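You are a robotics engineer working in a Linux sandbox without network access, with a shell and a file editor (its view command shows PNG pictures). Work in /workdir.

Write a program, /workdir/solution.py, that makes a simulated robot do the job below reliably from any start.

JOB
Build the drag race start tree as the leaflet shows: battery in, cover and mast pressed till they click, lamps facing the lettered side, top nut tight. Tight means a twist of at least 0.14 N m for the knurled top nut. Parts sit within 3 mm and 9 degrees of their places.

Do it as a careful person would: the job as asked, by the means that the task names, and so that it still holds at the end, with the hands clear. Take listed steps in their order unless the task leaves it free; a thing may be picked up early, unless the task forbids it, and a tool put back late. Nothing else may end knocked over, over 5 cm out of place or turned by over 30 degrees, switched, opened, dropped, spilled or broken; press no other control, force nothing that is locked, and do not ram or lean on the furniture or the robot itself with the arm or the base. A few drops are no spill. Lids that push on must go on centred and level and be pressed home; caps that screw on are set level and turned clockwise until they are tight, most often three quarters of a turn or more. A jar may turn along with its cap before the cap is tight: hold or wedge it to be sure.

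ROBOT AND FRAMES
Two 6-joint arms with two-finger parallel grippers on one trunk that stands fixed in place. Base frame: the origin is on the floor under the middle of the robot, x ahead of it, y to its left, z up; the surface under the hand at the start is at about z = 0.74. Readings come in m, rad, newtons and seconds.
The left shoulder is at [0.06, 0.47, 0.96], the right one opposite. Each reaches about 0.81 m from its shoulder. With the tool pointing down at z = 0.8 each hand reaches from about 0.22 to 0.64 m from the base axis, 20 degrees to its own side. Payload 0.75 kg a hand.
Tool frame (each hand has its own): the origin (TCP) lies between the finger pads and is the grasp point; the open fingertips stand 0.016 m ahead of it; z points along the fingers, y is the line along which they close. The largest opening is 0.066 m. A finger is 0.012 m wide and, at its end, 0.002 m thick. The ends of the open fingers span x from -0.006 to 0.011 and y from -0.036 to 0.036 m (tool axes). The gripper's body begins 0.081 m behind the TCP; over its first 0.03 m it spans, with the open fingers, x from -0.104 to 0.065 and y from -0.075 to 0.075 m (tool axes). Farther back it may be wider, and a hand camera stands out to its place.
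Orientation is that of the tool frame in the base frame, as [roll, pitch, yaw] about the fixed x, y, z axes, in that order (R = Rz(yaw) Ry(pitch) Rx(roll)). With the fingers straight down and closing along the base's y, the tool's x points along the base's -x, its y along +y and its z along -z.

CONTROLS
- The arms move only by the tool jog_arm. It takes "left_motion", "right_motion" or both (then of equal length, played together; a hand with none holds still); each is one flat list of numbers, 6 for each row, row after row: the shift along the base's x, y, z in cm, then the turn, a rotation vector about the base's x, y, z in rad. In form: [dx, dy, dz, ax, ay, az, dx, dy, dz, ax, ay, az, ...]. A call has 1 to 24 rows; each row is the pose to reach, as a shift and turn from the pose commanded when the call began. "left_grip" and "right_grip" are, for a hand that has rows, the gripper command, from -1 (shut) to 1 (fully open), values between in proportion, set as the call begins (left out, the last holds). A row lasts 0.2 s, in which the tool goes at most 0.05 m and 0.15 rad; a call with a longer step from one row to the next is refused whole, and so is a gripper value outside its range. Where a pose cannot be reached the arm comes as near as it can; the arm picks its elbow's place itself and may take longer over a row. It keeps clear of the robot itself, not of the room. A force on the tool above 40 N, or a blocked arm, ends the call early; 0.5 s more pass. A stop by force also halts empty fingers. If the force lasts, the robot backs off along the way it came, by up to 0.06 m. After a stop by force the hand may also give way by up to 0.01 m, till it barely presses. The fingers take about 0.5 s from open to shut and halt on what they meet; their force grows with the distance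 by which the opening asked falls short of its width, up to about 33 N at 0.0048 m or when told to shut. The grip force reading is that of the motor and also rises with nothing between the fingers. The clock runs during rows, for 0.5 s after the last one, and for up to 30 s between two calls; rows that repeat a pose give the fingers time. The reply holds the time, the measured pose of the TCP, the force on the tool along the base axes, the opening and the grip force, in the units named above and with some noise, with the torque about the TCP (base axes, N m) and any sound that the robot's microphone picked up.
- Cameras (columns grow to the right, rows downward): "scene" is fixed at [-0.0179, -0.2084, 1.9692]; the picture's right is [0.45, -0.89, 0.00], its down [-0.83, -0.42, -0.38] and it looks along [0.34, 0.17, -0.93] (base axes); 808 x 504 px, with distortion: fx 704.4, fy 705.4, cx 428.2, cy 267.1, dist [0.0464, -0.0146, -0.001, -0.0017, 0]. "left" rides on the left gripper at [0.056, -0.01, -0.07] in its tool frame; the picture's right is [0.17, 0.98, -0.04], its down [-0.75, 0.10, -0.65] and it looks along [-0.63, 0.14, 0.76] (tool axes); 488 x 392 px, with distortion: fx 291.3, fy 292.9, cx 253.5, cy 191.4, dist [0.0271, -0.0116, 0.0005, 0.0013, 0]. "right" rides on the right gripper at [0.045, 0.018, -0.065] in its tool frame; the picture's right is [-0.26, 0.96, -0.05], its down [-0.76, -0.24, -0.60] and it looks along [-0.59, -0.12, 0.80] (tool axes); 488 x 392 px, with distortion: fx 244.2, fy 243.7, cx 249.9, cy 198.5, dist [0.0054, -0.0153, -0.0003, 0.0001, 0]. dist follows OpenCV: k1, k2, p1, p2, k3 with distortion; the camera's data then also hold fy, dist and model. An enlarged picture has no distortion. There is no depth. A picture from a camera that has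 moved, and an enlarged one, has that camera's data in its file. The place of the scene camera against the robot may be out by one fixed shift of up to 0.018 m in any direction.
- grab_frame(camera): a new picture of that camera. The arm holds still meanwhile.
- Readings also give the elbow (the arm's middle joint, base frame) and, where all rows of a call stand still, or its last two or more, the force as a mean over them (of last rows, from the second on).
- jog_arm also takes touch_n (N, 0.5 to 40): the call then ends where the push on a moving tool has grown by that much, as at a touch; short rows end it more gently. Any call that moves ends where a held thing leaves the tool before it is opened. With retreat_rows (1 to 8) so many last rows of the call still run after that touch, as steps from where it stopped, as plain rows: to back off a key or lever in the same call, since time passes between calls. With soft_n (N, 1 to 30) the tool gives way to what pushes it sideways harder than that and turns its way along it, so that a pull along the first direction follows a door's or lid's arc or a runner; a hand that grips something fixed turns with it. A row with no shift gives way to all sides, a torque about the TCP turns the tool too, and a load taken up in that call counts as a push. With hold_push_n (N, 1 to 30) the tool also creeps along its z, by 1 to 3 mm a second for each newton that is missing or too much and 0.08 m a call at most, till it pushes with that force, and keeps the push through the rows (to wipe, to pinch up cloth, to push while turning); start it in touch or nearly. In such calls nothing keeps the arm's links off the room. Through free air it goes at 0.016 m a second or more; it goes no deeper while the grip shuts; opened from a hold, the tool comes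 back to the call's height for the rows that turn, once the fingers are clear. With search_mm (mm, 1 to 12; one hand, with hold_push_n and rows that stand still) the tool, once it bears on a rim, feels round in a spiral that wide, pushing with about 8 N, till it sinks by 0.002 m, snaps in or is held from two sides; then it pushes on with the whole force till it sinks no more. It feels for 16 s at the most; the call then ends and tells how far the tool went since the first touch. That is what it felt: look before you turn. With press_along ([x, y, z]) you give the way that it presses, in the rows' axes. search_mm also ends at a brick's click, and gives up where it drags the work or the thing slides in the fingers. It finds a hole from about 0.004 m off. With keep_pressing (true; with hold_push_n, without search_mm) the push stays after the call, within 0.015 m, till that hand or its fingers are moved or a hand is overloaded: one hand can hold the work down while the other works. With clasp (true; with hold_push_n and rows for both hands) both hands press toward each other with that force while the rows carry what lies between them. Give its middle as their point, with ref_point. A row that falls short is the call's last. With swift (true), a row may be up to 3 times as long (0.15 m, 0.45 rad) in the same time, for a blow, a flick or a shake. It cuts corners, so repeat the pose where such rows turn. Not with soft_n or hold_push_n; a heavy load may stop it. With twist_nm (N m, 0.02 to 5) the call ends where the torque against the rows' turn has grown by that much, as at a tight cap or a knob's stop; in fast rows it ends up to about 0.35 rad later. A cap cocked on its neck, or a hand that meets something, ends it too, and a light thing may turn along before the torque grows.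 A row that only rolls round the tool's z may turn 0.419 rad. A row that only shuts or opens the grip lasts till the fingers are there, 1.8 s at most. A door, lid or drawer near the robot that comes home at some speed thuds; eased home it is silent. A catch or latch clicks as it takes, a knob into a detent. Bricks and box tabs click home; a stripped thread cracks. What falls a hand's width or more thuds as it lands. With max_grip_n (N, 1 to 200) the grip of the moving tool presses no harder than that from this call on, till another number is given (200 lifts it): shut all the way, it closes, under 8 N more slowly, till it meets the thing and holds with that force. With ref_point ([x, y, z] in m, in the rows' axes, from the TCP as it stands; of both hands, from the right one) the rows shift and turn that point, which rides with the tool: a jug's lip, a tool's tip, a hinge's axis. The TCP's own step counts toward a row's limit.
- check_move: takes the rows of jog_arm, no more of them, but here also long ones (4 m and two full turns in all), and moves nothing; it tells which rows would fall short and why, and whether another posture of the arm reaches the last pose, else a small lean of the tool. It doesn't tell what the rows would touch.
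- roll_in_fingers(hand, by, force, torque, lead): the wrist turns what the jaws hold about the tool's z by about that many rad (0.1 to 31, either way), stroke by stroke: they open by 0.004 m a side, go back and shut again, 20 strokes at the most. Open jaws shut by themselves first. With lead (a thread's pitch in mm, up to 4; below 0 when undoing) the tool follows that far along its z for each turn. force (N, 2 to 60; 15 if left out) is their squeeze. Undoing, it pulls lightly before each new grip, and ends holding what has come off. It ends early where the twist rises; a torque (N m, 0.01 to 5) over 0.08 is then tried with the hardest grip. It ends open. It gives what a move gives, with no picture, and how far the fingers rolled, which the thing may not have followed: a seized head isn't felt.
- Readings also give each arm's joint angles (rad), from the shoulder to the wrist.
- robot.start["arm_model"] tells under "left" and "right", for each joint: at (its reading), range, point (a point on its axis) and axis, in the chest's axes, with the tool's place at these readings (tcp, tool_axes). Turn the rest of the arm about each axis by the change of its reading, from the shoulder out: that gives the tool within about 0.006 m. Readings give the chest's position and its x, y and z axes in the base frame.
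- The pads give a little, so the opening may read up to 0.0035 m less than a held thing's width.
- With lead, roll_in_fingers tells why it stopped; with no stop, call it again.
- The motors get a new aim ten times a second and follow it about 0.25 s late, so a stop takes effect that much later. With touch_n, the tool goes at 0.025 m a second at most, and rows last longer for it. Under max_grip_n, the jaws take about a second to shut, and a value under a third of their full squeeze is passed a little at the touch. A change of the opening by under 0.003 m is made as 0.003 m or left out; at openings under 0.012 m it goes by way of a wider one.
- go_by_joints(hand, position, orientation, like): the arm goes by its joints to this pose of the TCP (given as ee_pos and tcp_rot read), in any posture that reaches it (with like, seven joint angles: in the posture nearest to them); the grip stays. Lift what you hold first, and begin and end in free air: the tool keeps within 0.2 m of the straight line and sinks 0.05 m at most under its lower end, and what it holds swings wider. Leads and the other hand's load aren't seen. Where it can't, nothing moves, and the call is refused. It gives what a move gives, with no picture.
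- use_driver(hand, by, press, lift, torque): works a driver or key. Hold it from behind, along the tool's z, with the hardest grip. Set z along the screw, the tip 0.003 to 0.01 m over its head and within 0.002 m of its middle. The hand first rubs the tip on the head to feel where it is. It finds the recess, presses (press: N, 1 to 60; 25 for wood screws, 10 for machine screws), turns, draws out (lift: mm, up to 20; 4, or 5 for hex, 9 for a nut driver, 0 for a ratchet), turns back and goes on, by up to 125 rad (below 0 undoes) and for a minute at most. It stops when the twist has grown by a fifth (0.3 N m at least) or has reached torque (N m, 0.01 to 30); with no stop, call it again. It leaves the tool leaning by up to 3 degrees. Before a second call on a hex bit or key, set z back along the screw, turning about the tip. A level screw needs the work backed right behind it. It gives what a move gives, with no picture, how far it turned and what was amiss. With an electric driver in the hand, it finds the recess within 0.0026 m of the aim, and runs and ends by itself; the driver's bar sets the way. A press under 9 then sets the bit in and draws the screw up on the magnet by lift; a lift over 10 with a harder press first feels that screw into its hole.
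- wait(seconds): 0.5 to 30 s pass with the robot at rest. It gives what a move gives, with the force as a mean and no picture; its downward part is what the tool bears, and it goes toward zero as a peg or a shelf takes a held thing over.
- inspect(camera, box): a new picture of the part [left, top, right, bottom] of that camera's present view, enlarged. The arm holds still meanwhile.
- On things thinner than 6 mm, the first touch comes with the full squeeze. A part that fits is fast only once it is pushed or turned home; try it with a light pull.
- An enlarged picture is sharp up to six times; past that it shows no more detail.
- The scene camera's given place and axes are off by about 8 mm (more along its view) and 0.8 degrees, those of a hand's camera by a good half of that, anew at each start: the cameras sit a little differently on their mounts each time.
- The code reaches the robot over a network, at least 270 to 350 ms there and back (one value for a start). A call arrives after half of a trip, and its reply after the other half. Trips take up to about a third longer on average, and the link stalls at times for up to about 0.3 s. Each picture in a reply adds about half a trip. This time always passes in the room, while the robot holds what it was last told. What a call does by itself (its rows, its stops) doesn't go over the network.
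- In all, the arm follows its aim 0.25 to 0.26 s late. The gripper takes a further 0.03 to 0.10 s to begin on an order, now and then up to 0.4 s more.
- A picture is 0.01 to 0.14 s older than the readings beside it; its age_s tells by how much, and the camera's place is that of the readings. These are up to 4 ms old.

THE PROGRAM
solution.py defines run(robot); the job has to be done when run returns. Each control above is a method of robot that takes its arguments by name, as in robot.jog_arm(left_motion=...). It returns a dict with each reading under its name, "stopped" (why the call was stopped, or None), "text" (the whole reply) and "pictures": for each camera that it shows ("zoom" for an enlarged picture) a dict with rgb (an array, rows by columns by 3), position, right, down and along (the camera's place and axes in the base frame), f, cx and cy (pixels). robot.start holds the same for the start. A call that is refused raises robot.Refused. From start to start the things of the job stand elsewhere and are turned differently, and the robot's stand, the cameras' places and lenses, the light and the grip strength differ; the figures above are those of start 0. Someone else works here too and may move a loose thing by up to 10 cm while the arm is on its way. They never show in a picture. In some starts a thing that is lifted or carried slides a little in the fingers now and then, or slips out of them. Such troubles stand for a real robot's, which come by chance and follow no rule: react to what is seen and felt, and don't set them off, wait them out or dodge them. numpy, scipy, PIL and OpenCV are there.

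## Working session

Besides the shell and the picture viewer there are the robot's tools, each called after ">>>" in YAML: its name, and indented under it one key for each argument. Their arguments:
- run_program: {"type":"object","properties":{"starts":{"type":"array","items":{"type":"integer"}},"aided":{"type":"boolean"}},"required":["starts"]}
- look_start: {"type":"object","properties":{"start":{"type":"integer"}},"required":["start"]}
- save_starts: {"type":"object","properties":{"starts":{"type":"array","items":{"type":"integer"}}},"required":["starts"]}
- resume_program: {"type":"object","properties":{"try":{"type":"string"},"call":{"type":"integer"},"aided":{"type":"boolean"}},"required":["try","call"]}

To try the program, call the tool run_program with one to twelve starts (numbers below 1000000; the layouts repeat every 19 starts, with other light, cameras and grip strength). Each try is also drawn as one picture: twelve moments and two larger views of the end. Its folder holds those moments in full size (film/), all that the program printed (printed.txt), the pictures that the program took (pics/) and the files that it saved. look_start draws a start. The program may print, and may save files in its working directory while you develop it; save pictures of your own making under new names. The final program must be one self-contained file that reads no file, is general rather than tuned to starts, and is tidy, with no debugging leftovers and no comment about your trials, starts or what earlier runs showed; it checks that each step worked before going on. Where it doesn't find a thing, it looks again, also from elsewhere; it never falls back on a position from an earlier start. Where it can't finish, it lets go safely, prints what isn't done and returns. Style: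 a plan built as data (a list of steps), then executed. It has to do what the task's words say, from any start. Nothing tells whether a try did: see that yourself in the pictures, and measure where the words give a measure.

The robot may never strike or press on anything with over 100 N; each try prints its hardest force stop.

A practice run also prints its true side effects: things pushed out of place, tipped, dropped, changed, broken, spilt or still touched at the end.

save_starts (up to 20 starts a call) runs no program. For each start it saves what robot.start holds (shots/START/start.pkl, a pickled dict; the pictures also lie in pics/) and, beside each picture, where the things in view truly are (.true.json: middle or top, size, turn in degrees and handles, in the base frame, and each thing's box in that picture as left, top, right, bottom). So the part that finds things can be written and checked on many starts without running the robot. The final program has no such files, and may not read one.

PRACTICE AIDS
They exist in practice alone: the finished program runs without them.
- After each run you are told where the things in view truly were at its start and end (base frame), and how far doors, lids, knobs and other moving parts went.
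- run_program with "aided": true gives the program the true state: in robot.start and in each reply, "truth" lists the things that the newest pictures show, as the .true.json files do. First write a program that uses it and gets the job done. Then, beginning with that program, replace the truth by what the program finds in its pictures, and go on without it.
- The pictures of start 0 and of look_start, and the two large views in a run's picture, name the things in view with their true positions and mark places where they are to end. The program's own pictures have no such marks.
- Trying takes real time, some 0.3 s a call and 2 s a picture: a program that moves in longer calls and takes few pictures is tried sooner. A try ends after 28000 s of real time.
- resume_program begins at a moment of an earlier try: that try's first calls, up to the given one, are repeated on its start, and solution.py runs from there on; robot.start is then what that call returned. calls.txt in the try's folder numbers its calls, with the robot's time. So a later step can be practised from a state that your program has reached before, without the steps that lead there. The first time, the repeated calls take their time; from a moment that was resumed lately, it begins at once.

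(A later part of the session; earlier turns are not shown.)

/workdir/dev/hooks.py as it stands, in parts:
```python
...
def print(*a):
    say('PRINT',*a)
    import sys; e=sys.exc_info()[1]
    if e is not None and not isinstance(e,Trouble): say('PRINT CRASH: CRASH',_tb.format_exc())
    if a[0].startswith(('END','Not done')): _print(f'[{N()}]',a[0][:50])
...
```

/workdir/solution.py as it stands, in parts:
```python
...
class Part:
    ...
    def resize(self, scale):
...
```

```bash
cd /workdir && cat src/g_plan.py; cat dev/probe.py; cat dev/build.sh; cat dev/hooks.py | head -80
```

```text
# ---------------------------------------------------------------- choosing grasps, places and paths

HOVER = 45 * MM                 # the hand looks, and lifts to, this far over a grasp
LEAD_IN = 17 * MM               # a part is lined up this far over the place where it goes in
SLIDE_COST = 4.0                # of sliding the base at all
CARRY_COST = 3.0                # of carrying a thing once more, as against an awkward grasp
AWKWARD = 9.0                   # a move that costs more than this is near the edge of the arm's reach
STEEPEST = {NUT: 0.1, MAST: 1.1}    # how far the hand may lean as it puts such a part in
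LEAFLET_LEAN = np.radians(22)
ON_FOOT, ON_SIDE = np.eye(3), turn((-QUARTER, 0, 0))
YAWS = np.arange(12) * np.pi / 6


@dataclass
class Move:
    """One way to take a part from where it lies to a goal. Grasp and hold are the tool in the part's frame."""
    arm: Arm
    part: Part
    grasp: np.ndarray
    hold: np.ndarray
    width: float
    opening: float
    goal: np.ndarray
    cost: float
    fits: bool        # whether the goal is the part's seat


def cheapest(moves):
    return min((move for move in moves if move is not None), key=lambda move: move.cost, default=None)


@lru_cache(maxsize=None)
def grasps(kind, scale):
    """Arrays of grasps, of the same grasps with the fingers square to the part, of widths and of costs."""
    rows = []
    back = shift(*-TIP * (0.2 if kind is NUT else 1, 1, 1))      # the nut has to lie on the wrist's own axis
    leans = (0,) if kind is BASE else (0, -0.2, 0.2)
    for way, width, point, most, cost in kind.grips:
        for pitch, lean, flip in product(np.radians(np.arange(-most, most + 1, 15)), leans, (0, np.pi)):
            hold = frame(about_z(way - QUARTER + flip) @ DOWN @ turn((0, pitch, 0)), np.array(point) * MM * scale)
            rows.append((hold @ frame(turn((lean, 0, 0))) @ back, hold @ back, width * MM * scale, cost + 20 * abs(lean)))
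    return tuple(map(np.array, zip(*rows)))


def releases(part, start, face, yaw, spot):
    """Poses and costs for letting a part go on a face. One that is turned over may still lean, to tip the rest of the way."""
    leans = np.array([(0, 0, 0), (0.5, 0, 0), (-0.5, 0, 0), (0, 0.5, 0), (0, -0.5, 0)])
    leans = leans[:1 if part.kind is MAST or face[2] @ start[2, :3] > np.cos(0.4) else 2 if face is ON_SIDE else None]
    return [(part.lying(about_z(yaw) @ turn(lean) @ face, spot) @ twin, 8 * norm(lean)) for lean in leans for twin in part.twins]


def hover_height(part):
    return 2 * HOVER if part.kind is MAST else HOVER


class Planner:
    """Decides which arm takes a part, how, where it may be set down, and the way there."""

    def __init__(self, bench):
        self.bench = bench
        self.site = None            # where the base is to be moved
        self.leeway = 0.0           # how much farther than usual the hand may go beyond the mat

    @property
    def base_pose(self):
        return self.bench.base.pose if self.site is None else self.site

    def boxes(self, part, ahead=False):
        """The other things: as they lie now, or as they will when it is the part's turn."""
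        parts, boxes = self.bench.parts, []
        for other in parts:
            built = ahead and other is not self.bench.block and parts.index(other) < parts.index(part)
            pose = self.base_pose @ other.seat if built else other.pose
            if other is not part and pose is not None:
                boxes += [(pose, box) for box in other.boxes]
        return boxes

    def track(self):
        """The room that the base's plate needs all along the way to its site."""
        base = self.bench.base
        plate = base.boxes[0] + np.outer((-1, 1), (9, 9, 50)) * MM
        return [] if self.site is None else [(pose, plate) for pose in np.linspace(base.pose, self.site, 12)]

    def obstacles(self, part, ahead=False):
        """The other things, the table, the leaflet behind the mat, what stands beside it, and the robot's chest."""
        low, high = self.bench.low - self.bench.unseen, self.bench.high
        beside = min([low[1] - 0.06] + [other.place[1] - 0.07 for other in self.bench.parts if other.pose is not None])
        return Obstacles(self.boxes(part, ahead) + [
            TABLE,
            (frame(turn((0, LEAFLET_LEAN, 0)), (high[0] + 0.01 + self.leeway, 0, 0)), ((0, -1, 0), (0.2, 1, 0.31))),
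            (np.eye(4), ((0, -1, 0), (1, beside - self.leeway, 0.095 - self.leeway))),
            (self.bench.stand, ((-0.2, -0.35, 0), (0.18, 0.35, 0.85)))])

    def inset(self, points):
        """How far inside the mat's edge points lie."""
        return np.minimum(points[..., :2] - self.bench.low, self.bench.high - points[..., :2]).min(-1)

    def strain(self, arm, tools, level_view=False):
        """How awkward tool poses are for the arm and for its camera, which as a rule has to look down; infinite out of reach."""
        q = arm.calibration.joints(tools)
        tilt = np.arccos(np.clip(-tools[..., 2, 2], -1, 1))
        play = np.minimum(q - arm.chain.limits[:, 0], arm.chain.limits[:, 1] - q).min(-1)
        cameras = tools @ arm.mount
        sight = unit(cameras[..., :3, 2] - 0.25 * cameras[..., :3, 1])      # over the fingers
        spot = cameras[..., :3, 3] - sight * cameras[..., 2:3, 3] / np.minimum(sight[..., 2:], -0.1)
        fine = (play > 0.08) & (q[..., 2] > 0.28) & (q[..., 4] > 0.18) & (tilt < 1.25) & ((sight[..., 2] < -0.2) | level_view)
        cost = (2 * tilt + 5 * tilt ** 2 + 0.1 * np.abs(q[..., 5]) + 0.5 * np.clip(-self.inset(spot) / 0.05, 0, 1)
                + sum(weight * np.maximum(excess, 0) for weight, excess in (
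                    (1.5, 0.9 - q[..., 2]), (30, 0.45 - q[..., 2]), (20, 0.35 - q[..., 4]), (8, np.abs(q[..., 3]) - 1.5),
                    (6, 0.45 - play), (8, sight[..., 2] + 0.85))))
        return np.where(fine, cost, np.inf)

    def transfer(self, arm, part, start, goals, worth, around, fitting=False):
        """The cheapest move to one of the goals, each with its own added cost, among the obstacles round either end."""
        picks, holds, widths, costs = grasps(part.kind, part.scale)
        above = np.array([shift(z=rise) for rise in (0, hover_height(part))])
        over = np.array([shift(z=rise) for rise in (part.release, part.entry + LEAD_IN)]) if fitting else above
        if fitting:
            costs = np.where((holds[:, 2, 2] < -np.cos(STEEPEST.get(part.kind, 0.3))) & (costs < CARRY_COST), costs, np.inf)
        fallen = tilt_of(start) > 0.4
        costs = costs + self.strain(arm, above[:, None] @ start @ picks, fallen).max(0)
        best = None
        for k in np.argsort(costs):
            if costs[k] + worth.min() >= (np.inf if best is None else best.cost):
                break
            totals = costs[k] + worth + self.strain(arm, over[:, None] @ goals @ holds[k], fallen and not fitting).max(0)
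            for spare in (14 * MM, 8 * MM):
                opening = min(widths[k] + spare, FULL_WIDTH)
                spheres = hand_spheres(opening)
                room = around[0].room(arm, arm.calibration.joints(above @ start @ picks[k]), spheres).min()
                for g in np.argsort(totals)[:8 if room > MM and opening > widths[k] + 3 * MM else 0]:
                    if totals[g] >= (np.inf if best is None else best.cost):
                        break
                    there = around[1].room(arm, arm.calibration.joints(over @ goals[g] @ holds[k]), spheres).min()
                    cost = totals[g] + 4 * MM / room + 8 * MM / (opening - widths[k])
                    if there > 0 and (best is None or cost < best.cost):
                        best = Move(arm, part, picks[k], holds[k], widths[k], opening, goals[g], cost, fitting)
        return best

    def fitting(self, part, start=None, around=None):
        """The best move that takes the part straight to its seat."""
        goals = self.base_pose @ part.seat @ part.twins
        around = around or self.obstacles(part, ahead=True)
        return cheapest(self.transfer(arm, part, part.pose if start is None else start, goals, np.zeros(len(goals)),
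                                      (around, around), fitting=True) for arm in self.bench.arms)

    def spots(self, merit_of, count):
        """The best places on the mat by some merit, a little apart from each other."""
        spots = np.array(list(product(*map(np.arange, self.bench.low, self.bench.high, (0.01, 0.01)), (0.01,))))
        spots = spots[np.argsort(-merit_of(spots))]
        for _ in range(count):
            yield spots[0, :2]
            spots = spots[norm(spots - spots[0]) > 0.03]

    def turning(self, part, start, face, around):
        """The best move that turns a part onto a face where it lies."""
        spot, yaws = apply(start, part.middle)[:2], YAWS[::1 + len(part.twins) // 6]
        goals, worth = map(np.array, zip(*(one for yaw in yaws for one in releases(part, start, face, yaw, spot))))
        return cheapest(self.transfer(arm, part, start, goals, worth, (around, around)) for arm in self.bench.arms)

    def laying(self, part, face, next_face=None):
        """The best move that lays a part on a face at a free spot, from where it is turned once more or fitted."""
        now, ahead = self.obstacles(part), self.obstacles(part, ahead=True)
        things = Obstacles(self.boxes(part) + self.boxes(part, ahead=True) + self.track())
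        socket = apply(self.base_pose, self.bench.mast.seat[:3, 3])
        builder = min(self.bench.arms, key=lambda arm: norm(arm.shoulder - socket))
        yaws = YAWS if face is ON_SIDE or tilt_of(part.pose) > 0.4 else YAWS[YAWS < part.kind.period - 0.001]
        moves = []
        for arm in self.bench.arms:
            if self.strain(arm, part.pose @ grasps(part.kind, part.scale)[0]).min() == np.inf:
                continue

            def merit_of(spots):
                own, other = (norm((spots - one.shoulder)[:, :2]) for one in (arm, builder))
                return (np.minimum(things.distance(spots), 0.06) + np.minimum(self.inset(spots), 0.055)
                        + 0.3 * np.minimum(norm(spots - socket), 0.12) - 0.02 * norm(spots - part.place)
                        - 0.2 * np.maximum(own - 0.55, 0) - np.maximum(own - 0.66, 0) - np.maximum(other - 0.55, 0))

            choices = []
            for spot, yaw in product(self.spots(merit_of, 8), yaws):
                goal = part.lying(about_z(yaw) @ face, spot)
                points = part_spheres(part, goal)[:, :3]
                room = min(things.distance(points).min(), self.inset(points).min() + 5 * MM)
                if room < 10 * MM:
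                    continue
                onward = self.fitting(part, goal, ahead) if next_face is None else self.turning(part, goal, next_face, now)
                if onward or next_face is not None or self.site is not None:
                    worth = 20 * MM / room + (onward.cost if onward else 4 * CARRY_COST if next_face is None else 4 * AWKWARD)
                    choices += [(pose, worth + cost) for pose, cost in releases(part, part.pose, face, yaw, spot)]
            if choices:
                moves.append(self.transfer(arm, part, part.pose, *map(np.array, zip(*choices)), (now, now)))
        return cheapest(moves)

    def ferrying(self, part):
        """The best move toward a free spot from which the part can be fitted.

        A part that lies upside down gets half way. One that cannot be turned from where it lies is brought out as it is.
        """
        faces = [ON_SIDE] if part.kind is MAST else [ON_SIDE, ON_FOOT] if part.pose[2, 2] < -0.3 else [ON_FOOT]
        move = self.laying(part, *faces)
        if move is None and part.kind is not MAST and tilt_of(part.pose) > 0.4:
            return self.laying(part, part.pose[:3, :3], faces[0])
        return move

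    def unblocking(self, part):
        """A move that takes away one of the things next to a part."""
        others = self.bench.standing(part, self.bench.block, *self.bench.tree())
        for away, _, other in sorted((norm((other.place - part.place)[:2]), k, other) for k, other in enumerate(others)):
            move = self.ferrying(other) if away < 0.09 else None
            if move is not None and norm((move.goal - part.pose)[:2, 3]) > away + 0.015:
                return move
        return None

    def next_move(self, part, ferried):
        """The move that fits the part, or one that prepares for that; None if there is neither."""
        direct = self.fitting(part)
        if direct is not None and (ferried or direct.cost < 2 * CARRY_COST):
            return direct
        detour = self.ferrying(part)
        if direct is not None and (detour is None or direct.cost < detour.cost + CARRY_COST):
            return direct
        return detour or self.unblocking(part)

    def shut_in(self, part):
        """Whether the growing tree will keep both hands from taking the part where it lies."""
        around = (self.obstacles(part, ahead=True),) * 2
        return not any(self.transfer(arm, part, part.pose, part.pose[None], np.zeros(1), around) for arm in self.bench.arms)

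    def in_the_way(self):
        """The things that the base would come too near on the way to its site."""
        track = self.track()
        if not track:
            return []
        here, swept = Obstacles(track[:1]), Obstacles(track)
        things = ((part, part_spheres(part, part.pose)[:, :3]) for part in self.bench.standing(*self.bench.tree()))
        return [part for part, points in things if swept.distance(points).min() < min(7 * MM, here.distance(points).min() - MM)]

    def work(self, part, blocked=False):
        """The cost of fitting a loose part with the base at its site."""
        around = self.obstacles(part, ahead=True)
        direct = None if blocked else self.fitting(part, None, around)
        cost = direct.cost if direct else np.inf
        if part.kind is MAST:
            return min(cost + 3 * max(cost - AWKWARD, 0), 6 * AWKWARD)
        nearby = self.fitting(part, shift(z=part.release) @ self.base_pose @ part.seat, around) if cost > CARRY_COST else None
        return min(cost, nearby.cost + CARRY_COST) if nearby else cost

    def work_left(self):
        blocked = self.in_the_way()
        return sum(self.work(part, part in blocked) for part in self.bench.standing(self.bench.block, *self.bench.tree()))

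    def sliding(self):
        """The move that slides the base to its site."""
        base, around = self.bench.base, self.obstacles(self.bench.base)
        return cheapest(self.transfer(arm, base, base.pose, self.site[None], np.zeros(1), (around, around))
                        for arm in self.bench.arms)

    def rehearse(self, site):
        """Go through the job in thought with the base at a site; gives the number of parts that it gets stuck on."""
        bench, self.site = self.bench, site
        before, stuck = [(part, part.pose, part.seated) for part in bench.parts], 0
        for part in self.in_the_way():
            move = self.ferrying(part)
            stuck += len(bench.parts) * (move is None)
            part.pose = move.goal if move else None
        bench.put(bench.base, self.base_pose)
        self.site = None
        for part in bench.standing(bench.block, *bench.tree()):
            for ferried in range(4):
                move = self.next_move(part, ferried)
                if move is None or move.fits:
                    break
                move.part.pose = move.goal
            stuck += not (move is not None and move.fits or self.shut_in(part))
            part.pose, part.seated = bench.base.pose @ part.seat, True
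        for part, pose, seated in before:
            part.pose, part.seated = pose, seated
        return stuck

    def choose_site(self):
        """Set the site to the nearest place where the tree is easy to build; None if the base may stay."""
        bench, base = self.bench, self.bench.base
        self.site = None
        choices = [(self.work_left() - SLIDE_COST, None)]
        ways = lattice(0.4, 0.015)
        sockets = apply(base.pose, bench.mast.seat[:3, 3]) + ways
        arms = sorted(bench.arms, key=lambda arm: norm(arm.shoulder - bench.mast.place))
        by_mast, by_other = (abs(norm((sockets - arm.shoulder)[:, :2]) - 0.435) < 0.1 for arm in arms)
        inset = self.inset(apply(base.pose, base.corners) + ways[:, None]).min(1)
        sites = []
        for k in np.flatnonzero((by_mast | by_other) & (inset > 5 * MM) & (norm(ways) > 0.025)):
            self.site = shift(*ways[k]) @ base.pose
            blocked, move = self.in_the_way(), self.sliding()
            if move is not None and bench.block not in blocked:
                cost = 30 * norm(ways[k]) + len(blocked) + move.cost + (0 if by_mast[k] else 4 * CARRY_COST)
                sites.append((cost + self.work(bench.mast), cost, self.site))
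        for _, cost, self.site in sorted(sites, key=lambda entry: entry[0]):
            if len(choices) < 12 and all(norm((self.site - site)[:3, 3]) > 0.02 for _, site in choices[1:]):
                choices.append((cost + self.work_left(), self.site))
        tried = []
        for _, site in sorted(choices, key=lambda entry: entry[0]):
            tried.append((self.rehearse(site), site))
            if not tried[-1][0]:
                break
        self.site = min(tried, key=lambda entry: entry[0])[1]

    def parking(self, arm):
        """A posture beside the robot in which the arm hides little of the table from the scene camera."""
        side, eye = np.sign(arm.chain.shoulder[1]), self.bench.scene_given[:3, 3]
        q = arm.chain.joints(np.array([upright(arm.chain.shoulder, side * heading) @ frame(DOWN, (reach, 0, rise))
                                       for heading, reach, rise in product((1.4, 1.9), (0.31, 0.22), (0.07, 0.24))]))
        elbows, wrists, tools = arm.chain.links(q)
        bones = np.linspace([arm.chain.shoulder + 0 * elbows, elbows, wrists], [elbows, wrists, tools[:, :3, 3]], 6) - eye
        along = np.maximum(bones @ unit(WORK_AREA - eye).T, 0)
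        covered = (norm(bones)[..., None] ** 2 - along ** 2 < 0.08 ** 2).any((0, 1)).mean(1)
        return q[np.argmin(covered + 0.02 * np.arange(len(q)))]

    def lookouts(self, arm, skew):
        """Poses from which the hand's camera looks over the mat, all turned by the skew."""
        unseen = self.bench.unseen * (0, 1)
        low, high = self.bench.low - unseen + 0.06, self.bench.high + unseen - 0.1
        near = np.clip(arm.shoulder[:2], low, high)
        for spot, swing, height in ((near, 0, 0.25), ((high[0], near[1]), 0.3, 0.22), ((low + high) / 2, -0.7, 0.23)):
            way = spot - arm.shoulder[:2]
            spot = arm.shoulder[:2] + unit(way) * np.clip(norm(way), 0.3, 0.5)
            way = (low + high) / 2 + (0.05, 0) - spot
            heading = np.arctan2(way[1], way[0]) - (swing - skew) * np.sign(arm.chain.shoulder[1])
            yield frame(about_z(heading) @ DOWN, (*spot, height))

    def viewpoint(self, arm, tool):
        """A pose near the tool's from which the camera sees, past the held part, the place where that goes in."""
        part = self.bench.held
        mouth, around = self.bench.mouth(part), self.obstacles(part)
        in_hand = finger_solids(arm.width) + part.shape.placed(arm.load)
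        spheres = np.vstack([hand_spheres(arm.width), part_spheres(part, arm.load)])
        ways = np.array(list(product((12, 0, -12, -24, -36, -48), (0, -15, 15, -30, 30)))) * MM @ unit(tool[:2, :2].T)
        poses = np.array([shift(*way, rise) @ tool for way, rise in product(ways, (0, 20 * MM))])
        view, seen = View(self.bench.link.start["pictures"][arm.name]), np.zeros(len(poses))
        for k, pose in enumerate(poses):
            view.pose = pose @ arm.mount
            rows = mouth.seen(view.eye, self.bench.base.pose, in_hand.placed(pose, 1.08).solids)
            seen[k] = rows[view.shows(apply(self.bench.base.pose, rows[:, :3]), 20), 9].sum()
        q = arm.calibration.joints(poses)
        seen[(q[:, 2] < 0.22) | (around.room(arm, q, spheres) < 4 * MM)] = 0
        return poses[np.argmax(seen / (seen.max() + 1) - 6 * norm((poses - tool)[:, :3, 3]))]

    def workable(self, arm, seat):
        """Whether the held part, as it now sits in the fingers, can be brought to this seat."""
        part = self.bench.held
        tools = np.array([shift(z=rise) for rise in (part.release, part.entry + 9 * MM)]) @ seat @ inverse(arm.load)
        q = arm.calibration.joints(tools)
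        return (q[:, 2].min() > 0.22 and self.obstacles(part).room(arm, q, hand_spheres(arm.width)).min() > -2 * MM
                and np.pi - tilt_of(tools[0]) < STEEPEST.get(part.kind, 0.3) + 0.2)

    def hooks(self, arm, seat):
        """The corners by which the held cover can be hooked on, the easiest first: way out, point and lean.

        They are those at the front, from where the cover can only push the battery against its back wall.
        """
        hooks = []
        for out in sorted(rectangle(1, 1, 0), key=lambda out: self.bench.base.pose[:3, 1] @ seat[:3, :3] @ out)[:2]:
            corner = out * (self.bench.held.corners.max(0) - 3 * MM)
            lean = shift(*corner) @ frame(turn((-0.06 * out[1], 0.1 * out[0], 0))) @ shift(*-corner)
            hooks.append((seat @ lean @ inverse(arm.load), (out, corner, lean)))
        hooks.sort(key=lambda entry: -arm.calibration.joints(entry[0])[2])
        return [hooks[0][1]] + [hook for tool, hook in hooks[1:] if self.strain(arm, tool) < np.inf]

    def pressing(self, seat, height):
        """The arm and the upright pose with which it can best press on a point over a seat."""
        tools = [seat @ upright(height * UP, side * QUARTER) @ frame(DOWN) @ shift(*-TIP) for side in range(4)]
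        return min(product(self.bench.arms, tools), key=lambda entry: (
            self.strain(entry[0], shift(z=HOVER) @ entry[1]), norm(entry[0].shoulder - seat[:3, 3])))

    @staticmethod
    def raised(arm, pose, height):
        """A tool pose lifted to a height, and drawn in if that takes it out of reach."""
        pose = shift(z=max(height - pose[2, 3], 0)) @ pose
        wrist = pose[:3, 3] - arm.chain.hand * pose[:3, 2] - arm.shoulder
        return shift(*-unit(wrist[:2]) * max(norm(wrist[:2]) - np.sqrt(0.597 ** 2 - wrist[2] ** 2), 0)) @ pose

    def path(self, arm, goal):
        """Joint readings that lead over everything in the way: high with an empty hand, else as low as is safe."""
        held = self.bench.held
        spheres = hand_spheres(arm.width if held else FULL_WIDTH)
        if held:
            spheres = np.vstack([spheres, part_spheres(held, arm.load)])
        around, ends = self.obstacles(held), np.array([arm.pose, goal])
        best = -np.inf, None
        levels = np.arange(0.06 if held else 0.22, 0.36, 0.04)
        for heights in sorted(product(levels, levels), key=sum):
            first, last = (self.raised(arm, *end) for end in zip(ends, heights))
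            rise = arm.line(first, 0.02)
            path = np.vstack([rise, arm.arc(rise[-1], arm.calibration.joints(last)), arm.line(goal, 0.02, last)])
            dense = np.linspace(path[:-1], path[1:], 2, endpoint=False).reshape(-1, 6)
            away = norm(arm.calibration.tool(dense)[:, None, :3, 3] - ends[:, :3, 3])
            wanted = around.room(arm, arm.calibration.joints(ends), spheres) - 3 * MM + 0.1 * away
            spare = (around.room(arm, dense, spheres) - np.minimum(wanted.min(1), 15 * MM)).min()
            best = max(best, (spare, path), key=lambda entry: entry[0])
            if spare >= 0:
                break
        return best[1]
import numpy as np
def run(robot):
    s=robot.start
    for k in ('ee_pos','tcp_rot','ft_force','moment','width','grip_force','joint angles'): print(k,s['left_'+k],end='; ')
    print()
    r=robot.inspect(camera='left',box=[0,0,488,392])
    for t in r.get('truth',[]):
        if any(w in t['name'] for w in ('base','white','nut')): print(t['name'],t['centre'],t['yaw'],t['tilt'],t.get('foot_top_z'))
#!/bin/bash
# build.sh [extra files...] : concatenate sources, extras, and dev hooks
cd /workdir; cat src/[a-y]_*.py "$@" dev/hooks.py > solution.py; python3 -c "import ast;ast.parse(open('solution.py').read())"

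# ---------------- dev hooks (not in the final program)
import pickle as _pk, time as _time, os as _os, traceback as _tb, copy as _copy
np.set_printoptions(precision=2,suppress=True,linewidth=170)
_R=[None]; _B=[None]; _ST={}; _OUT=[None]; _print=print; _SUM=[]
RESUME=globals().get('RESUME')
def _state():
    b=_B[0]; P=b.bench.parts
    def enc(v):
        if isinstance(v,Part): return ('@part',P.index(v))
        if isinstance(v,Arm): return ('@arm',b.arms.index(v))
        if isinstance(v,Move): return ('@move',{k:enc(x) for k,x in v.__dict__.items()})
        if isinstance(v,Kind): return ('@kind',[p.kind for p in P].index(v))
        if isinstance(v,list): return [enc(x) for x in v]
        if isinstance(v,tuple): return tuple(enc(x) for x in v)
        return v.copy() if isinstance(v,np.ndarray) and v.size<700 else v
    return [{k:enc(v) for k,v in o.__dict__.items() if not isinstance(v,(Link,Bench,Planner,Chain,Calibration,Shape,_Rec)) and k not in('start','readings','twins','corners','boxes','first_views','skin')} for o in _objs(b)]
def _objs(b): return [b,b.link,b.bench,b.planner,*b.arms,*[a.calibration for a in b.arms],*b.bench.parts]
def _restore(b,st):
    P=list(b.bench.parts); A=list(b.arms)
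    def dec(v):
        if isinstance(v,tuple) and len(v)==2 and isinstance(v[0],str) and v[0][:1]=='@':
            return P[v[1]] if v[0]=='@part' else A[v[1]] if v[0]=='@arm' else P[v[1]].kind if v[0]=='@kind' else Move(**{'fits':True,**{k:dec(x) for k,x in v[1].items()}})
        if isinstance(v,list): return [dec(x) for x in v]
        if isinstance(v,tuple): return tuple(dec(x) for x in v)
        return v
    for o,d in zip(_objs(b),st): o.__dict__.update({k:dec(v) for k,v in d.items()})
    for p in P: p.resize(p.scale)
class _Rec:
    def __init__(s,robot):
        s.robot=robot; s.log=[]; s.start=robot.start; s.Refused=robot.Refused; s.n0=0; s.add('start',{},robot.start); s.truth=[]
    def add(s,name,kw,r):
        q={k:v for k,v in r.items() if k!='pictures'}
        q['pictures']={c:{k:v for k,v in p.items() if k!='rgb'} for c,p in r.get('pictures',{}).items()}
        s.log.append((name,kw,q))
    def __getattr__(s,name):
        def f(**kw):
            if _B[0] and hasattr(_B[0],'move'): _ST.setdefault(N(),_state())
            r=getattr(s.robot,name)(**kw); s.add(name,kw,r)
            if name=='inspect' and r.get('truth'): s.truth=r['truth']
            if name!='inspect':
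                ex=[l for l in r['text'].split('\n') if not l.startswith(('time:','left_','right_','chest ','left joints allow','right joints allow','stops so far'))]
                if ex or r['stopped']: say(f'   !{name}:',r['stopped'],'|',' / '.join(ex)[:400])
            return r
        return f
def N(): return len(_R[0].log)-1+_R[0].n0
def say(*a): _print(f'[{N()}]',*a,file=_OUT[0],flush=True)
def print(*a):
    say('PRINT',*a)
    import sys; e=sys.exc_info()[1]
    if e is not None and not isinstance(e,Trouble): say('PRINT CRASH: CRASH',_tb.format_exc())
    if a[0].startswith(('END','Not done')): _print(f'[{N()}]',a[0][:50])
def mmr(g): return np.round(np.r_[g[:3]*1000,np.degrees(g[3:])],1)
def draw(view,items,name):
    im=view.rgb[:,:,::-1].copy()
    for (sh,pose,bl),col in zip(items,((255,0,255),(255,255,0),(0,255,0))):
        pts=apply(pose,sh.seen(view.eye,pose,bl)[:,:3]); pts=pts[view.shows(pts)]
        for p in view.project(pts): cv2.circle(im,tuple(np.round(p*16).astype(int).tolist()),11,col,-1,cv2.LINE_AA,4)
    cv2.imwrite(f'dbg_{N():04d}_{name}.jpg',im,[cv2.IMWRITE_JPEG_QUALITY,90])
def _wrap(cls,name,after=None,before=None):
    if not hasattr(cls,name): return
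    old=getattr(cls,name)
    def f(self,*a,**k):
        c=before(self,*a,**k) if before else None
        r=old(self,*a,**k)
        if after: after(self,r,c,*a,**k)
        return r
    setattr(cls,name,f)
_fit=fit; _F=[]
_bf=best_fit; _INB=[0]
def fit(*a,**k):
    r=_fit(*a,**k)
    if not _INB[0]: _F.append((r,a[0],a[1])); del _F[:-12]
    return r
def best_fit(*a,**k):
    _INB[0]=1; r=_bf(*a,**k); _INB[0]=0; _F.append((r,a[0],a[1])); del _F[:-12]; return r
def _fs(): return ' '.join('%.2f/%d'%(r.share,r.count) for r,_,_ in _F)
def _dr(name):
    if _F:
        r,S,sh=max(_F,key=lambda e:e[0].share); draw(S[-1][0],[(sh,r.pose,S[-1][1])],name.replace(' ','_'))
```

View /workdir/runs/046_start295/film.png

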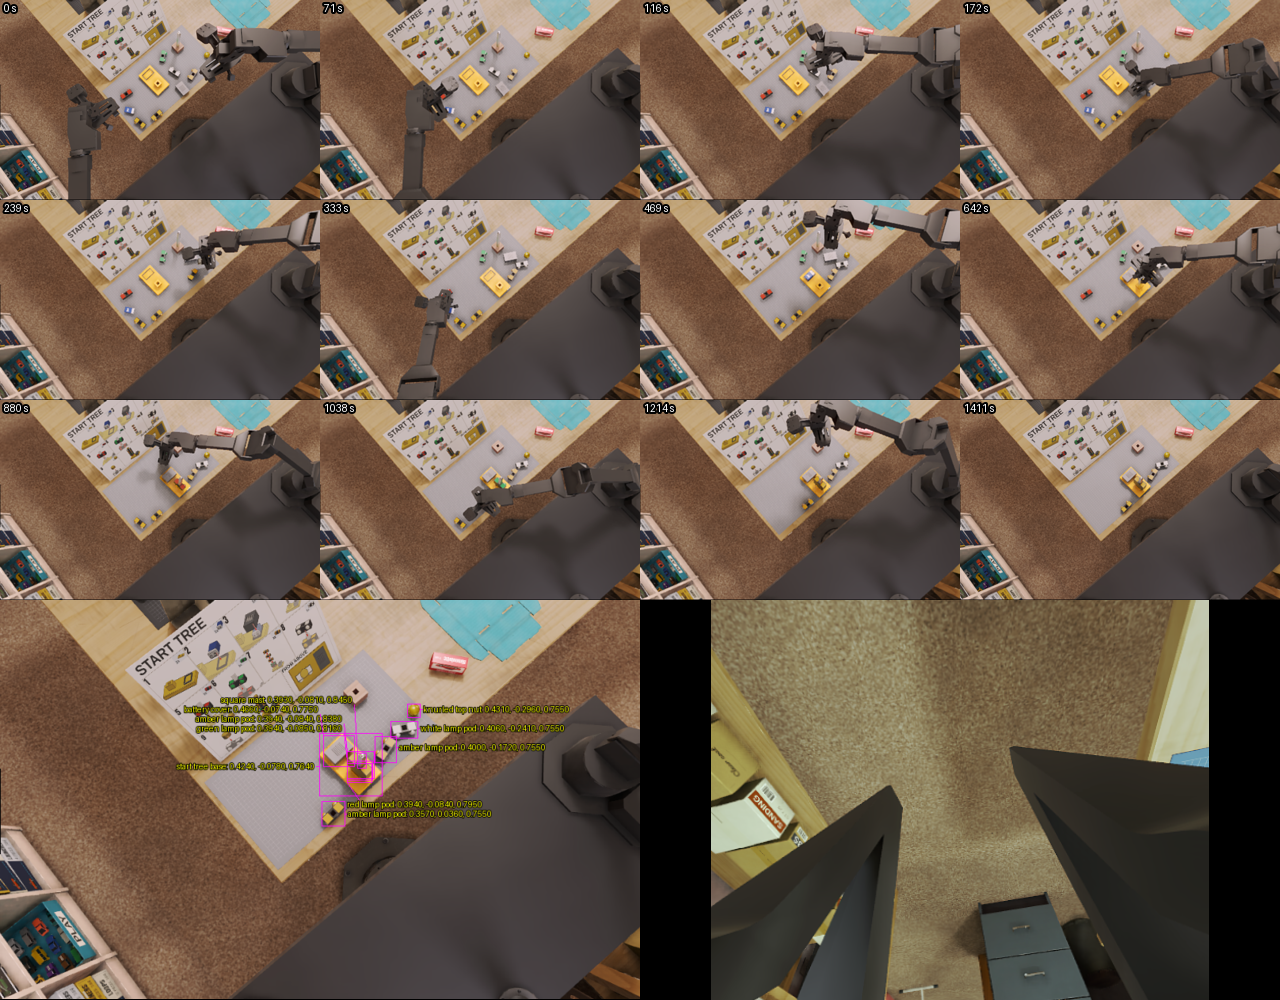

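```bash
cd /workdir && sed -n 425,516p runs/046_start295/calls.txt | paste - - - -; ls runs/046_start295/pics | tail -12; cat dev/hooks.py | sed -n 80,200p
```

```text
425 1150.6 s jog_arm	426 1151.8 s jog_arm	427 1153.5 s jog_arm	428 1156.3 s jog_arm
429 1161.2 s jog_arm	430 1166.0 s jog_arm	431 1170.9 s jog_arm	432 1171.2 s inspect
433 1174.2 s jog_arm	434 1176.7 s jog_arm	435 1179.1 s jog_arm	436 1181.4 s jog_arm
437 1183.0 s jog_arm	438 1184.5 s jog_arm	439 1187.3 s jog_arm	440 1187.7 s inspect
441 1193.4 s jog_arm	442 1198.5 s jog_arm	443 1203.3 s jog_arm	444 1208.8 s jog_arm
445 1214.1 s jog_arm	446 1219.3 s jog_arm	447 1219.7 s inspect	448 1222.5 s jog_arm
449 1225.0 s jog_arm	450 1227.4 s jog_arm	451 1229.8 s jog_arm	452 1232.1 s jog_arm
453 1233.5 s jog_arm	454 1235.2 s jog_arm	455 1238.0 s jog_arm	456 1241.0 s jog_arm
457 1244.8 s jog_arm	458 1245.2 s inspect	459 1245.8 s inspect	460 1252.4 s jog_arm
461 1256.3 s jog_arm	462 1260.1 s jog_arm	463 1261.7 s jog_arm	464 1265.5 s jog_arm
465 1269.2 s jog_arm	466 1270.8 s jog_arm	467 1274.6 s jog_arm	468 1278.2 s jog_arm
469 1279.8 s jog_arm	470 1283.7 s jog_arm	471 1287.3 s jog_arm	472 1288.9 s jog_arm
473 1293.0 s jog_arm	474 1296.8 s jog_arm	475 1298.4 s jog_arm	476 1302.4 s jog_arm
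477 1306.3 s jog_arm	478 1307.9 s jog_arm	479 1312.1 s jog_arm	480 1316.4 s jog_arm
481 1318.0 s jog_arm	482 1319.4 s jog_arm	483 1323.3 s jog_arm	484 1324.8 s jog_arm
485 1328.7 s jog_arm	486 1330.3 s jog_arm	487 1334.3 s jog_arm	488 1336.0 s jog_arm
489 1337.6 s jog_arm	490 1342.3 s jog_arm	491 1346.7 s jog_arm	492 1347.0 s inspect
493 1350.4 s jog_arm	494 1352.8 s jog_arm	495 1355.2 s jog_arm	496 1357.7 s jog_arm
497 1360.1 s jog_arm	498 1362.5 s jog_arm	499 1365.0 s jog_arm	500 1367.4 s jog_arm
501 1369.9 s jog_arm	502 1372.3 s jog_arm	503 1374.8 s jog_arm	504 1377.2 s jog_arm
505 1379.7 s jog_arm	506 1380.9 s jog_arm	507 1383.1 s jog_arm	508 1384.6 s jog_arm
509 1387.4 s jog_arm	510 1387.8 s inspect	511 1390.9 s jog_arm	512 1392.2 s jog_arm
513 1395.0 s jog_arm	514 1400.3 s jog_arm	515 1405.5 s jog_arm	516 1410.8 s jog_arm
491_zoom.json
491_zoom.png
499_zoom.json
499_zoom.png
510_zoom.json
510_zoom.png
511_zoom.json
511_zoom.png
557_zoom.json
557_zoom.png
575_zoom.json
575_zoom.png
        r,S,sh=max(_F,key=lambda e:e[0].share); draw(S[-1][0],[(sh,r.pose,S[-1][1])],name.replace(' ','_'))
def _pre(x): _F.clear(); return x
def _desc(m): return None if m is None else '%s %s w%d tilt%d%s cost%.1f'%(m.part.name,m.arm.name,m.width*1000/m.part.scale,round(np.degrees(np.pi-tilt_of(m.grasp))),'L' if (m.grasp!=m.hold).any() else '',m.cost)
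_wrap(Calibration,'learn',before=lambda s,q,t:say('    learn',mmr(gap(s.tool(q),t)),'unc %.1f'%(s.uncertainty(q)*1000)))
_wrap(Bench,'refit',lambda s,r,c,arm,p,*a,**k:(say('  refit',p.name,r,_fs(),mmr(gap(c,p.pose)) if p.pose is not None else None),_dr('refit_'+p.name)),lambda s,arm,p,*a,**k:_pre(p.pose))
_wrap(Bench,'refit_held',lambda s,r,c,arm,*a:(say('  held',s.held.name,_fs(),mmr(gap(c,arm.load))),_dr('held')),lambda s,arm,*a:_pre(arm.load))
_wrap(Bench,'mouth_error',lambda s,r,c,*a:(say('  mouth',_fs(),np.round(r*1000,1)),_dr('mouth')),lambda s,*a:_pre(s.base.pose))
_wrap(Bench,'find_in_seat',lambda s,r,c,arm,p,*a:(say('  SEAT',p.name,_fs(),None if r is None else mmr(gap(s.base.pose@p.seat,r))),_dr('seat')),lambda s,*a:_pre(0))
_wrap(Bench,'calibrate_camera',lambda s,r,c,arm:say('  mount',arm.name,_fs(),mmr(gap(c,arm.mount))),lambda s,arm:_pre(arm.mount))
_wrap(Bench,'_candidates',lambda s,r,c,v,p,*a:say('  cand',p.name,' '.join('%.2f/%d'%(x.share,x.count) for x in r)))
_wrap(Bench,'find',lambda s,r,c,v,*a,**k:(say('find: missing',[p.name for p in s.missing()],'scale %.3f'%s.base.scale),draw(v,[(sum((p.shape.placed(p.pose) for p in s.standing()),Shape()),np.eye(4),())],'find')))
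_wrap(Builder,'take_hold',lambda s,r,c,m:say('gripped w %.1f'%(m.arm.width*1000),m.arm.reading('grip_force')),lambda s,m:say('PICK',_desc(m)))
_wrap(Builder,'set_down',before=lambda s,g:say('SETDOWN',s.bench.held.name,mmr(gap(s.bench.held.pose,g))))
_wrap(Builder,'press_home',before=lambda s,p:say('PRESSHOME'))
_wrap(Arm,'drag',lambda s,r,c,w:say('  dragged',mmr(gap(c,s.pose)),s.reading('ft_force')),lambda s,w:(say('DRAG',w*1000),s.pose)[1])
_wrap(Builder,'turn_nut',lambda s,r,c,be:say('  TWIST %.2f'%r,be,'idle %.2f'%np.median(s.moments[:60] or [0]),np.array(s.moments[max(c,len(s.moments)-12):]) if r>0.08 else ''),lambda s,be:len(s.moments))
_wrap(Builder,'search',before=lambda s,*a:say('SEARCH'))
_IN=[0]
def _hb(s,*a,**k): _IN[0]=1; _F.clear(); return N()
def _ha(s,r,c,goal,point=TIP,*a,**k): _IN[0]=0; say('  home_in',N()-c,'calls',mmr(gap(goal@shift(*point),s.pose@shift(*point))))
_wrap(Arm,'home_in',_ha,_hb)
def _sl(s,r,c,*a,**k):
    b=_B[0]
    if not _IN[0] and b.bench.held is not None and hasattr(b,'twin') and b.bench.base.pose is not None:
        g=gap(b.over_seat(0),s.pose@s.load)
        if norm(g[:2])<0.02 and c!='press 0': say('    ',c,mmr(g),'F',s.reading('ft_force'),'w %.1f'%(s.width*1000))
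    elif c.startswith('press') and int(c[6:])>9: say('    ',c,np.round((apply(s.pose,TIP)-b.over_seat(0)[:3,3])*1000,1),'F',s.reading('ft_force'),'w %.1f'%(s.width*1000))
_wrap(Arm,'rub',lambda s,r,c,*a,**k:_sl(s,r,'rub'))
_wrap(Arm,'lower',_sl,lambda s,*a,**k:'lower')
_wrap(Arm,'press',_sl,lambda s,f,*a,**k:'WIGGLE' if a else 'press %d'%-f[2])
_wrap(Arm,'press_on',_sl,lambda s,f:'press %d'%-f[2])
_wrap(Builder,'__init__',before=lambda s,*a:_B.__setitem__(0,s))
_co=carry_out
def carry_out(b,step):
    say('=====',step.task,'t=%.0f'%b.link.readings['time']); _ST[N()]=_state(); return _co(b,step)
_run=run
def run(robot):
    _OUT[0]=open('trace.txt','w'); _R[0]=R=_Rec(robot); t0=_time.time()
    try:
        if RESUME:
            d,R.n0=RESUME; R.start=_pk.load(open(f'/workdir/runs/{d}/start.pkl','rb')); plan=make_plan()
            b=Builder(R,[s.part for s in plan if s.part]); _restore(b,_pk.load(open(f'/workdir/runs/{d}/states.pkl','rb'))[R.n0])
            L=_pk.load(open(f'/workdir/runs/{d}/log.pkl','rb')); b.link.readings=robot.start if 'left_ee_pos' in robot.start else [r for _,_,r in L[:R.n0+1] if 'left_ee_pos' in r][-1]
            experiment(b,plan)
        else: _run(R)
    except Exception: say(_tb.format_exc()); raise
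    finally:
        print('END real %.0f s cpu %.0f s'%(_time.time()-t0,_time.process_time()),'pics',sum(n=='inspect' for n,_,_ in R.log))
        _pk.dump(R.log,open('log.pkl','wb')); _pk.dump(_ST,open('states.pkl','wb')); _pk.dump(R.start,open('start.pkl','wb'))
```

```bash
cd /workdir && md5sum solution.py tmp/final_046.py && cat runs/046_start295/pics/510_zoom.json | head -40; python3 - <<'E'
import cv2,numpy as np
ims=[cv2.resize(cv2.imread(f'/workdir/runs/046_start295/pics/{n}_zoom.png'),(488,392)) for n in (499,510,511,557,575)]
ims.append(0*ims[0])
cv2.imwrite('/workdir/tmp/v295.png',np.vstack([np.hstack(ims[:3]),np.hstack(ims[3:])]))
E
cat > dev/probe2.py <<'E'
import numpy as np
def run(robot):
    s=robot.start
    for side in ('left','right'):
        for k in ('ee_pos','tcp_rot','ft_force','width','joint angles'): print(side,k,s[side+'_'+k],end='; ')
        print()
    print(s['text'][-700:])
E
```

```text
2c17326ee744e7ba4205a44a177a9ba3  solution.py
2c17326ee744e7ba4205a44a177a9ba3  tmp/final_046.py
{"position": [0.3212, -0.0952, 1.0097], "right": [-0.3255, 0.9442, -0.0504], "down": [0.7869, 0.3001, 0.5393], "along": [0.5244, 0.1359, -0.8406], "f": 266.3, "cx": 231.1, "cy": 196.1, "age_s": 0.049}
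```

View /workdir/tmp/v295.png

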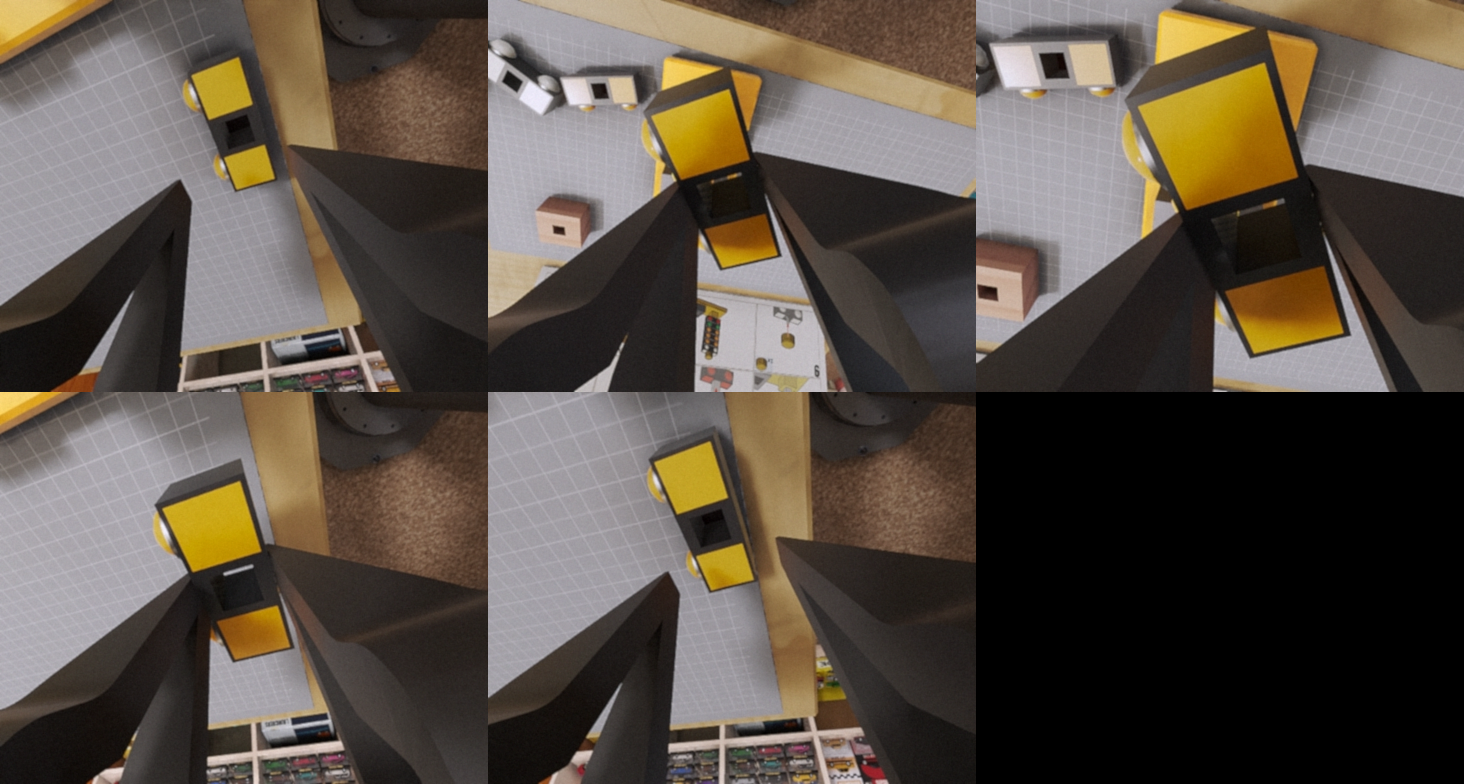

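```bash
cd /workdir && cp dev/probe2.py solution.py
```

```text
(no output)
```

>>> resume_program:
  try: "046_start295"
  call: 457

```text
start 295: the program ran to its end; ended at 1245 s after 0 calls; force stops 0; side effects: tree lamp is still touched; picture: runs/047_start295/film.png
truly, at the start (base frame, m): start tree base middle [0.5, 0.0, 0.764], turned 6.0 degrees; block battery middle [0.455, 0.189, 0.753], turned -50.0 degrees; red lamp pod middle [0.534, 0.152, 0.755], turned 87.0 degrees; green lamp pod middle [0.568, -0.117, 0.755], turned -51.0 degrees; amber lamp pod middle [0.348, 0.1, 0.755], turned -87.0 degrees; amber lamp pod middle [0.4, -0.172, 0.755], turned 108.0 degrees; amber lamp pod middle [0.373, 0.19, 0.755], turned -166.0 degrees; white lamp pod middle [0.468, -0.111, 0.755], turned 17.0 degrees; battery cover middle [0.375, -0.084, 0.756], turned -90.0 degrees; square mast middle [0.56, -0.207, 0.832], turned -88.0 degrees; knurled top nut middle [0.431, -0.296, 0.755], turned -101.0 degrees; boxed car middle [0.469, -0.444, 0.761], turned 39.0 degrees; start tree leaflet middle [0.746, -0.029, 0.875], turned -88.0 degrees
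truly, at the end (base frame, m): start tree base middle [0.424, -0.078, 0.764], turned 5.0 degrees; block battery middle [0.465, -0.075, 0.774], turned 5.0 degrees; red lamp pod middle [0.394, -0.084, 0.795], turned 5.0 degrees; green lamp pod middle [0.394, -0.085, 0.816], turned 6.0 degrees; amber lamp pod middle [0.394, -0.084, 0.838], turned 6.0 degrees; amber lamp pod middle [0.4, -0.172, 0.755], turned 108.0 degrees; amber lamp pod middle [0.364, -0.08, 0.929], turned 35.0 degrees; white lamp pod middle [0.406, -0.241, 0.755], turned -117.0 degrees; battery cover middle [0.466, -0.074, 0.775], turned 5.0 degrees; knurled top nut middle [0.431, -0.296, 0.755], turned -101.0 degrees; start tree leaflet middle [0.746, -0.029, 0.875], turned -88.0 degrees; boxed car middle [0.469, -0.444, 0.761], turned 39.0 degrees
truly, parts that move: flat teal box inner wall turns from 90 (shut) to 0 (open) degrees: 0 at the start, 0 to 0 on the way, 0 at the end; flat teal box wall top turns from 90 (shut) to 0 (open) degrees: -0 at the start, -0 to -0 on the way, -0 at the end; flat teal box front wall turns from 90 (shut) to 0 (open) degrees: -0 at the start, -0 to -0 on the way, -0 at the end; flat teal box left front ear turns from 90 (shut) to 0 (open) degrees: -0 at the start, -0 to -0 on the way, -0 at the end; flat teal box left side turns from 90 (shut) to 0 (open) degrees: 0 at the start, 0 to 0 on the way, 0 at the end; flat teal box left back ear turns from 90 (shut) to 0 (open) degrees: 0 at the start, 0 to 0 on the way, 0 at the end; flat teal box right front ear turns from 90 (shut) to 0 (open) degrees: -0 at the start, -0 to -0 on the way, -0 at the end; flat teal box right side turns from 90 (shut) to 0 (open) degrees: 0 at the start, 0 to 0 on the way, 0 at the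 end
left ee_pos [0.1098, 0.7724, 1.0285]; left tcp_rot [3.129, 0.002, -1.742]; left ft_force [2.2, 7.5, 2.5]; left width 0.0372; left joint angles [-1.4, -0.168, 0.0, 1.864, -0.012, 1.445, 0.0]; 
right ee_pos [0.3685, -0.0797, 0.9406]; right tcp_rot [-3.104, -0.03, -2.477]; right ft_force [9.5, 12.7, 1.5]; right width 0.0218; right joint angles [0.915, 0.553, 0.0, 1.164, -0.03, 1.464, 0.251]; 
ce: [2.59, 7.06, 2.21]
left_moment: [-0.12, -0.01, 0.1]
left_width: 0.0372
left_grip_force: 0.0
left_joint angles: [-1.4, -0.168, 0.0, 1.864, -0.012, 1.445, 0.0]
left_elbow: [0.061, 0.4791, 1.2659]
right_ee_pos: [0.3685, -0.0797, 0.9406]
right_tcp_rot: [-3.104, -0.03, -2.477]
right_ft_force: [9.5, 12.7, 1.5]
right_mean force: [9.59, 12.86, 0.42]
right_moment: [-0.07, 0.05, 0.13]
right_width: 0.0218
right_grip_force: 23.2
right_joint angles: [0.915, 0.553, 0.0, 1.164, -0.03, 1.464, 0.251]
right_elbow: [0.1869, -0.305, 1.184]
right joints allow a turn about the tool's z of: [2.793, -3.316]
chest position: [0.0001, -0.0001, 0.9601]
chest axes: [[1.0, 0.0, 0.0], [0.0, 1.0, 0.0], [0.0, 0.0, 1.0]]
```

```bash
cd /workdir && cat > solution.py <<'E'
def run(robot):
    s=robot.start
    print('stopped',s['stopped'])
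    print('\n'.join(l for l in s['text'].split('\n') if not l.startswith(('left','chest'))))
E
cp solution.py dev/probe2.py
```

```text
(no output)
```

>>> resume_program:
  try: "046_start295"
  call: 457

```text
start 295: the program ran to its end; ended at 1245 s after 0 calls; force stops 0; side effects: tree lamp is still touched; picture: runs/048_start295/film.png
truly, at the start (base frame, m): start tree base middle [0.5, 0.0, 0.764], turned 6.0 degrees; block battery middle [0.455, 0.189, 0.753], turned -50.0 degrees; red lamp pod middle [0.534, 0.152, 0.755], turned 87.0 degrees; green lamp pod middle [0.568, -0.117, 0.755], turned -51.0 degrees; amber lamp pod middle [0.348, 0.1, 0.755], turned -87.0 degrees; amber lamp pod middle [0.4, -0.172, 0.755], turned 108.0 degrees; amber lamp pod middle [0.373, 0.19, 0.755], turned -166.0 degrees; white lamp pod middle [0.468, -0.111, 0.755], turned 17.0 degrees; battery cover middle [0.375, -0.084, 0.756], turned -90.0 degrees; square mast middle [0.56, -0.207, 0.832], turned -88.0 degrees; knurled top nut middle [0.431, -0.296, 0.755], turned -101.0 degrees; boxed car middle [0.469, -0.444, 0.761], turned 39.0 degrees; start tree leaflet middle [0.746, -0.029, 0.875], turned -88.0 degrees
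truly, at the end (base frame, m): start tree base middle [0.424, -0.078, 0.764], turned 5.0 degrees; red lamp pod middle [0.394, -0.084, 0.795], turned 5.0 degrees; green lamp pod middle [0.394, -0.085, 0.816], turned 6.0 degrees; amber lamp pod middle [0.394, -0.084, 0.838], turned 6.0 degrees; amber lamp pod middle [0.4, -0.172, 0.755], turned 108.0 degrees; amber lamp pod middle [0.364, -0.08, 0.929], turned 35.0 degrees; white lamp pod middle [0.406, -0.241, 0.755], turned -117.0 degrees; battery cover middle [0.466, -0.074, 0.775], turned 5.0 degrees; knurled top nut middle [0.431, -0.296, 0.755], turned -101.0 degrees; start tree leaflet middle [0.746, -0.029, 0.875], turned -88.0 degrees; boxed car middle [0.469, -0.444, 0.761], turned 39.0 degrees
stopped None
time: 1244.8
right_ee_pos: [0.3685, -0.0797, 0.9406]
right_tcp_rot: [-3.104, -0.03, -2.477]
right_ft_force: [9.5, 12.7, 1.5]
right_mean force: [9.59, 12.86, 0.42]
right_moment: [-0.07, 0.05, 0.13]
right_width: 0.0218
right_grip_force: 23.2
right_joint angles: [0.915, 0.553, 0.0, 1.164, -0.03, 1.464, 0.251]
right_elbow: [0.1869, -0.305, 1.184]
right joints allow a turn about the tool's z of: [2.793, -3.316]
```

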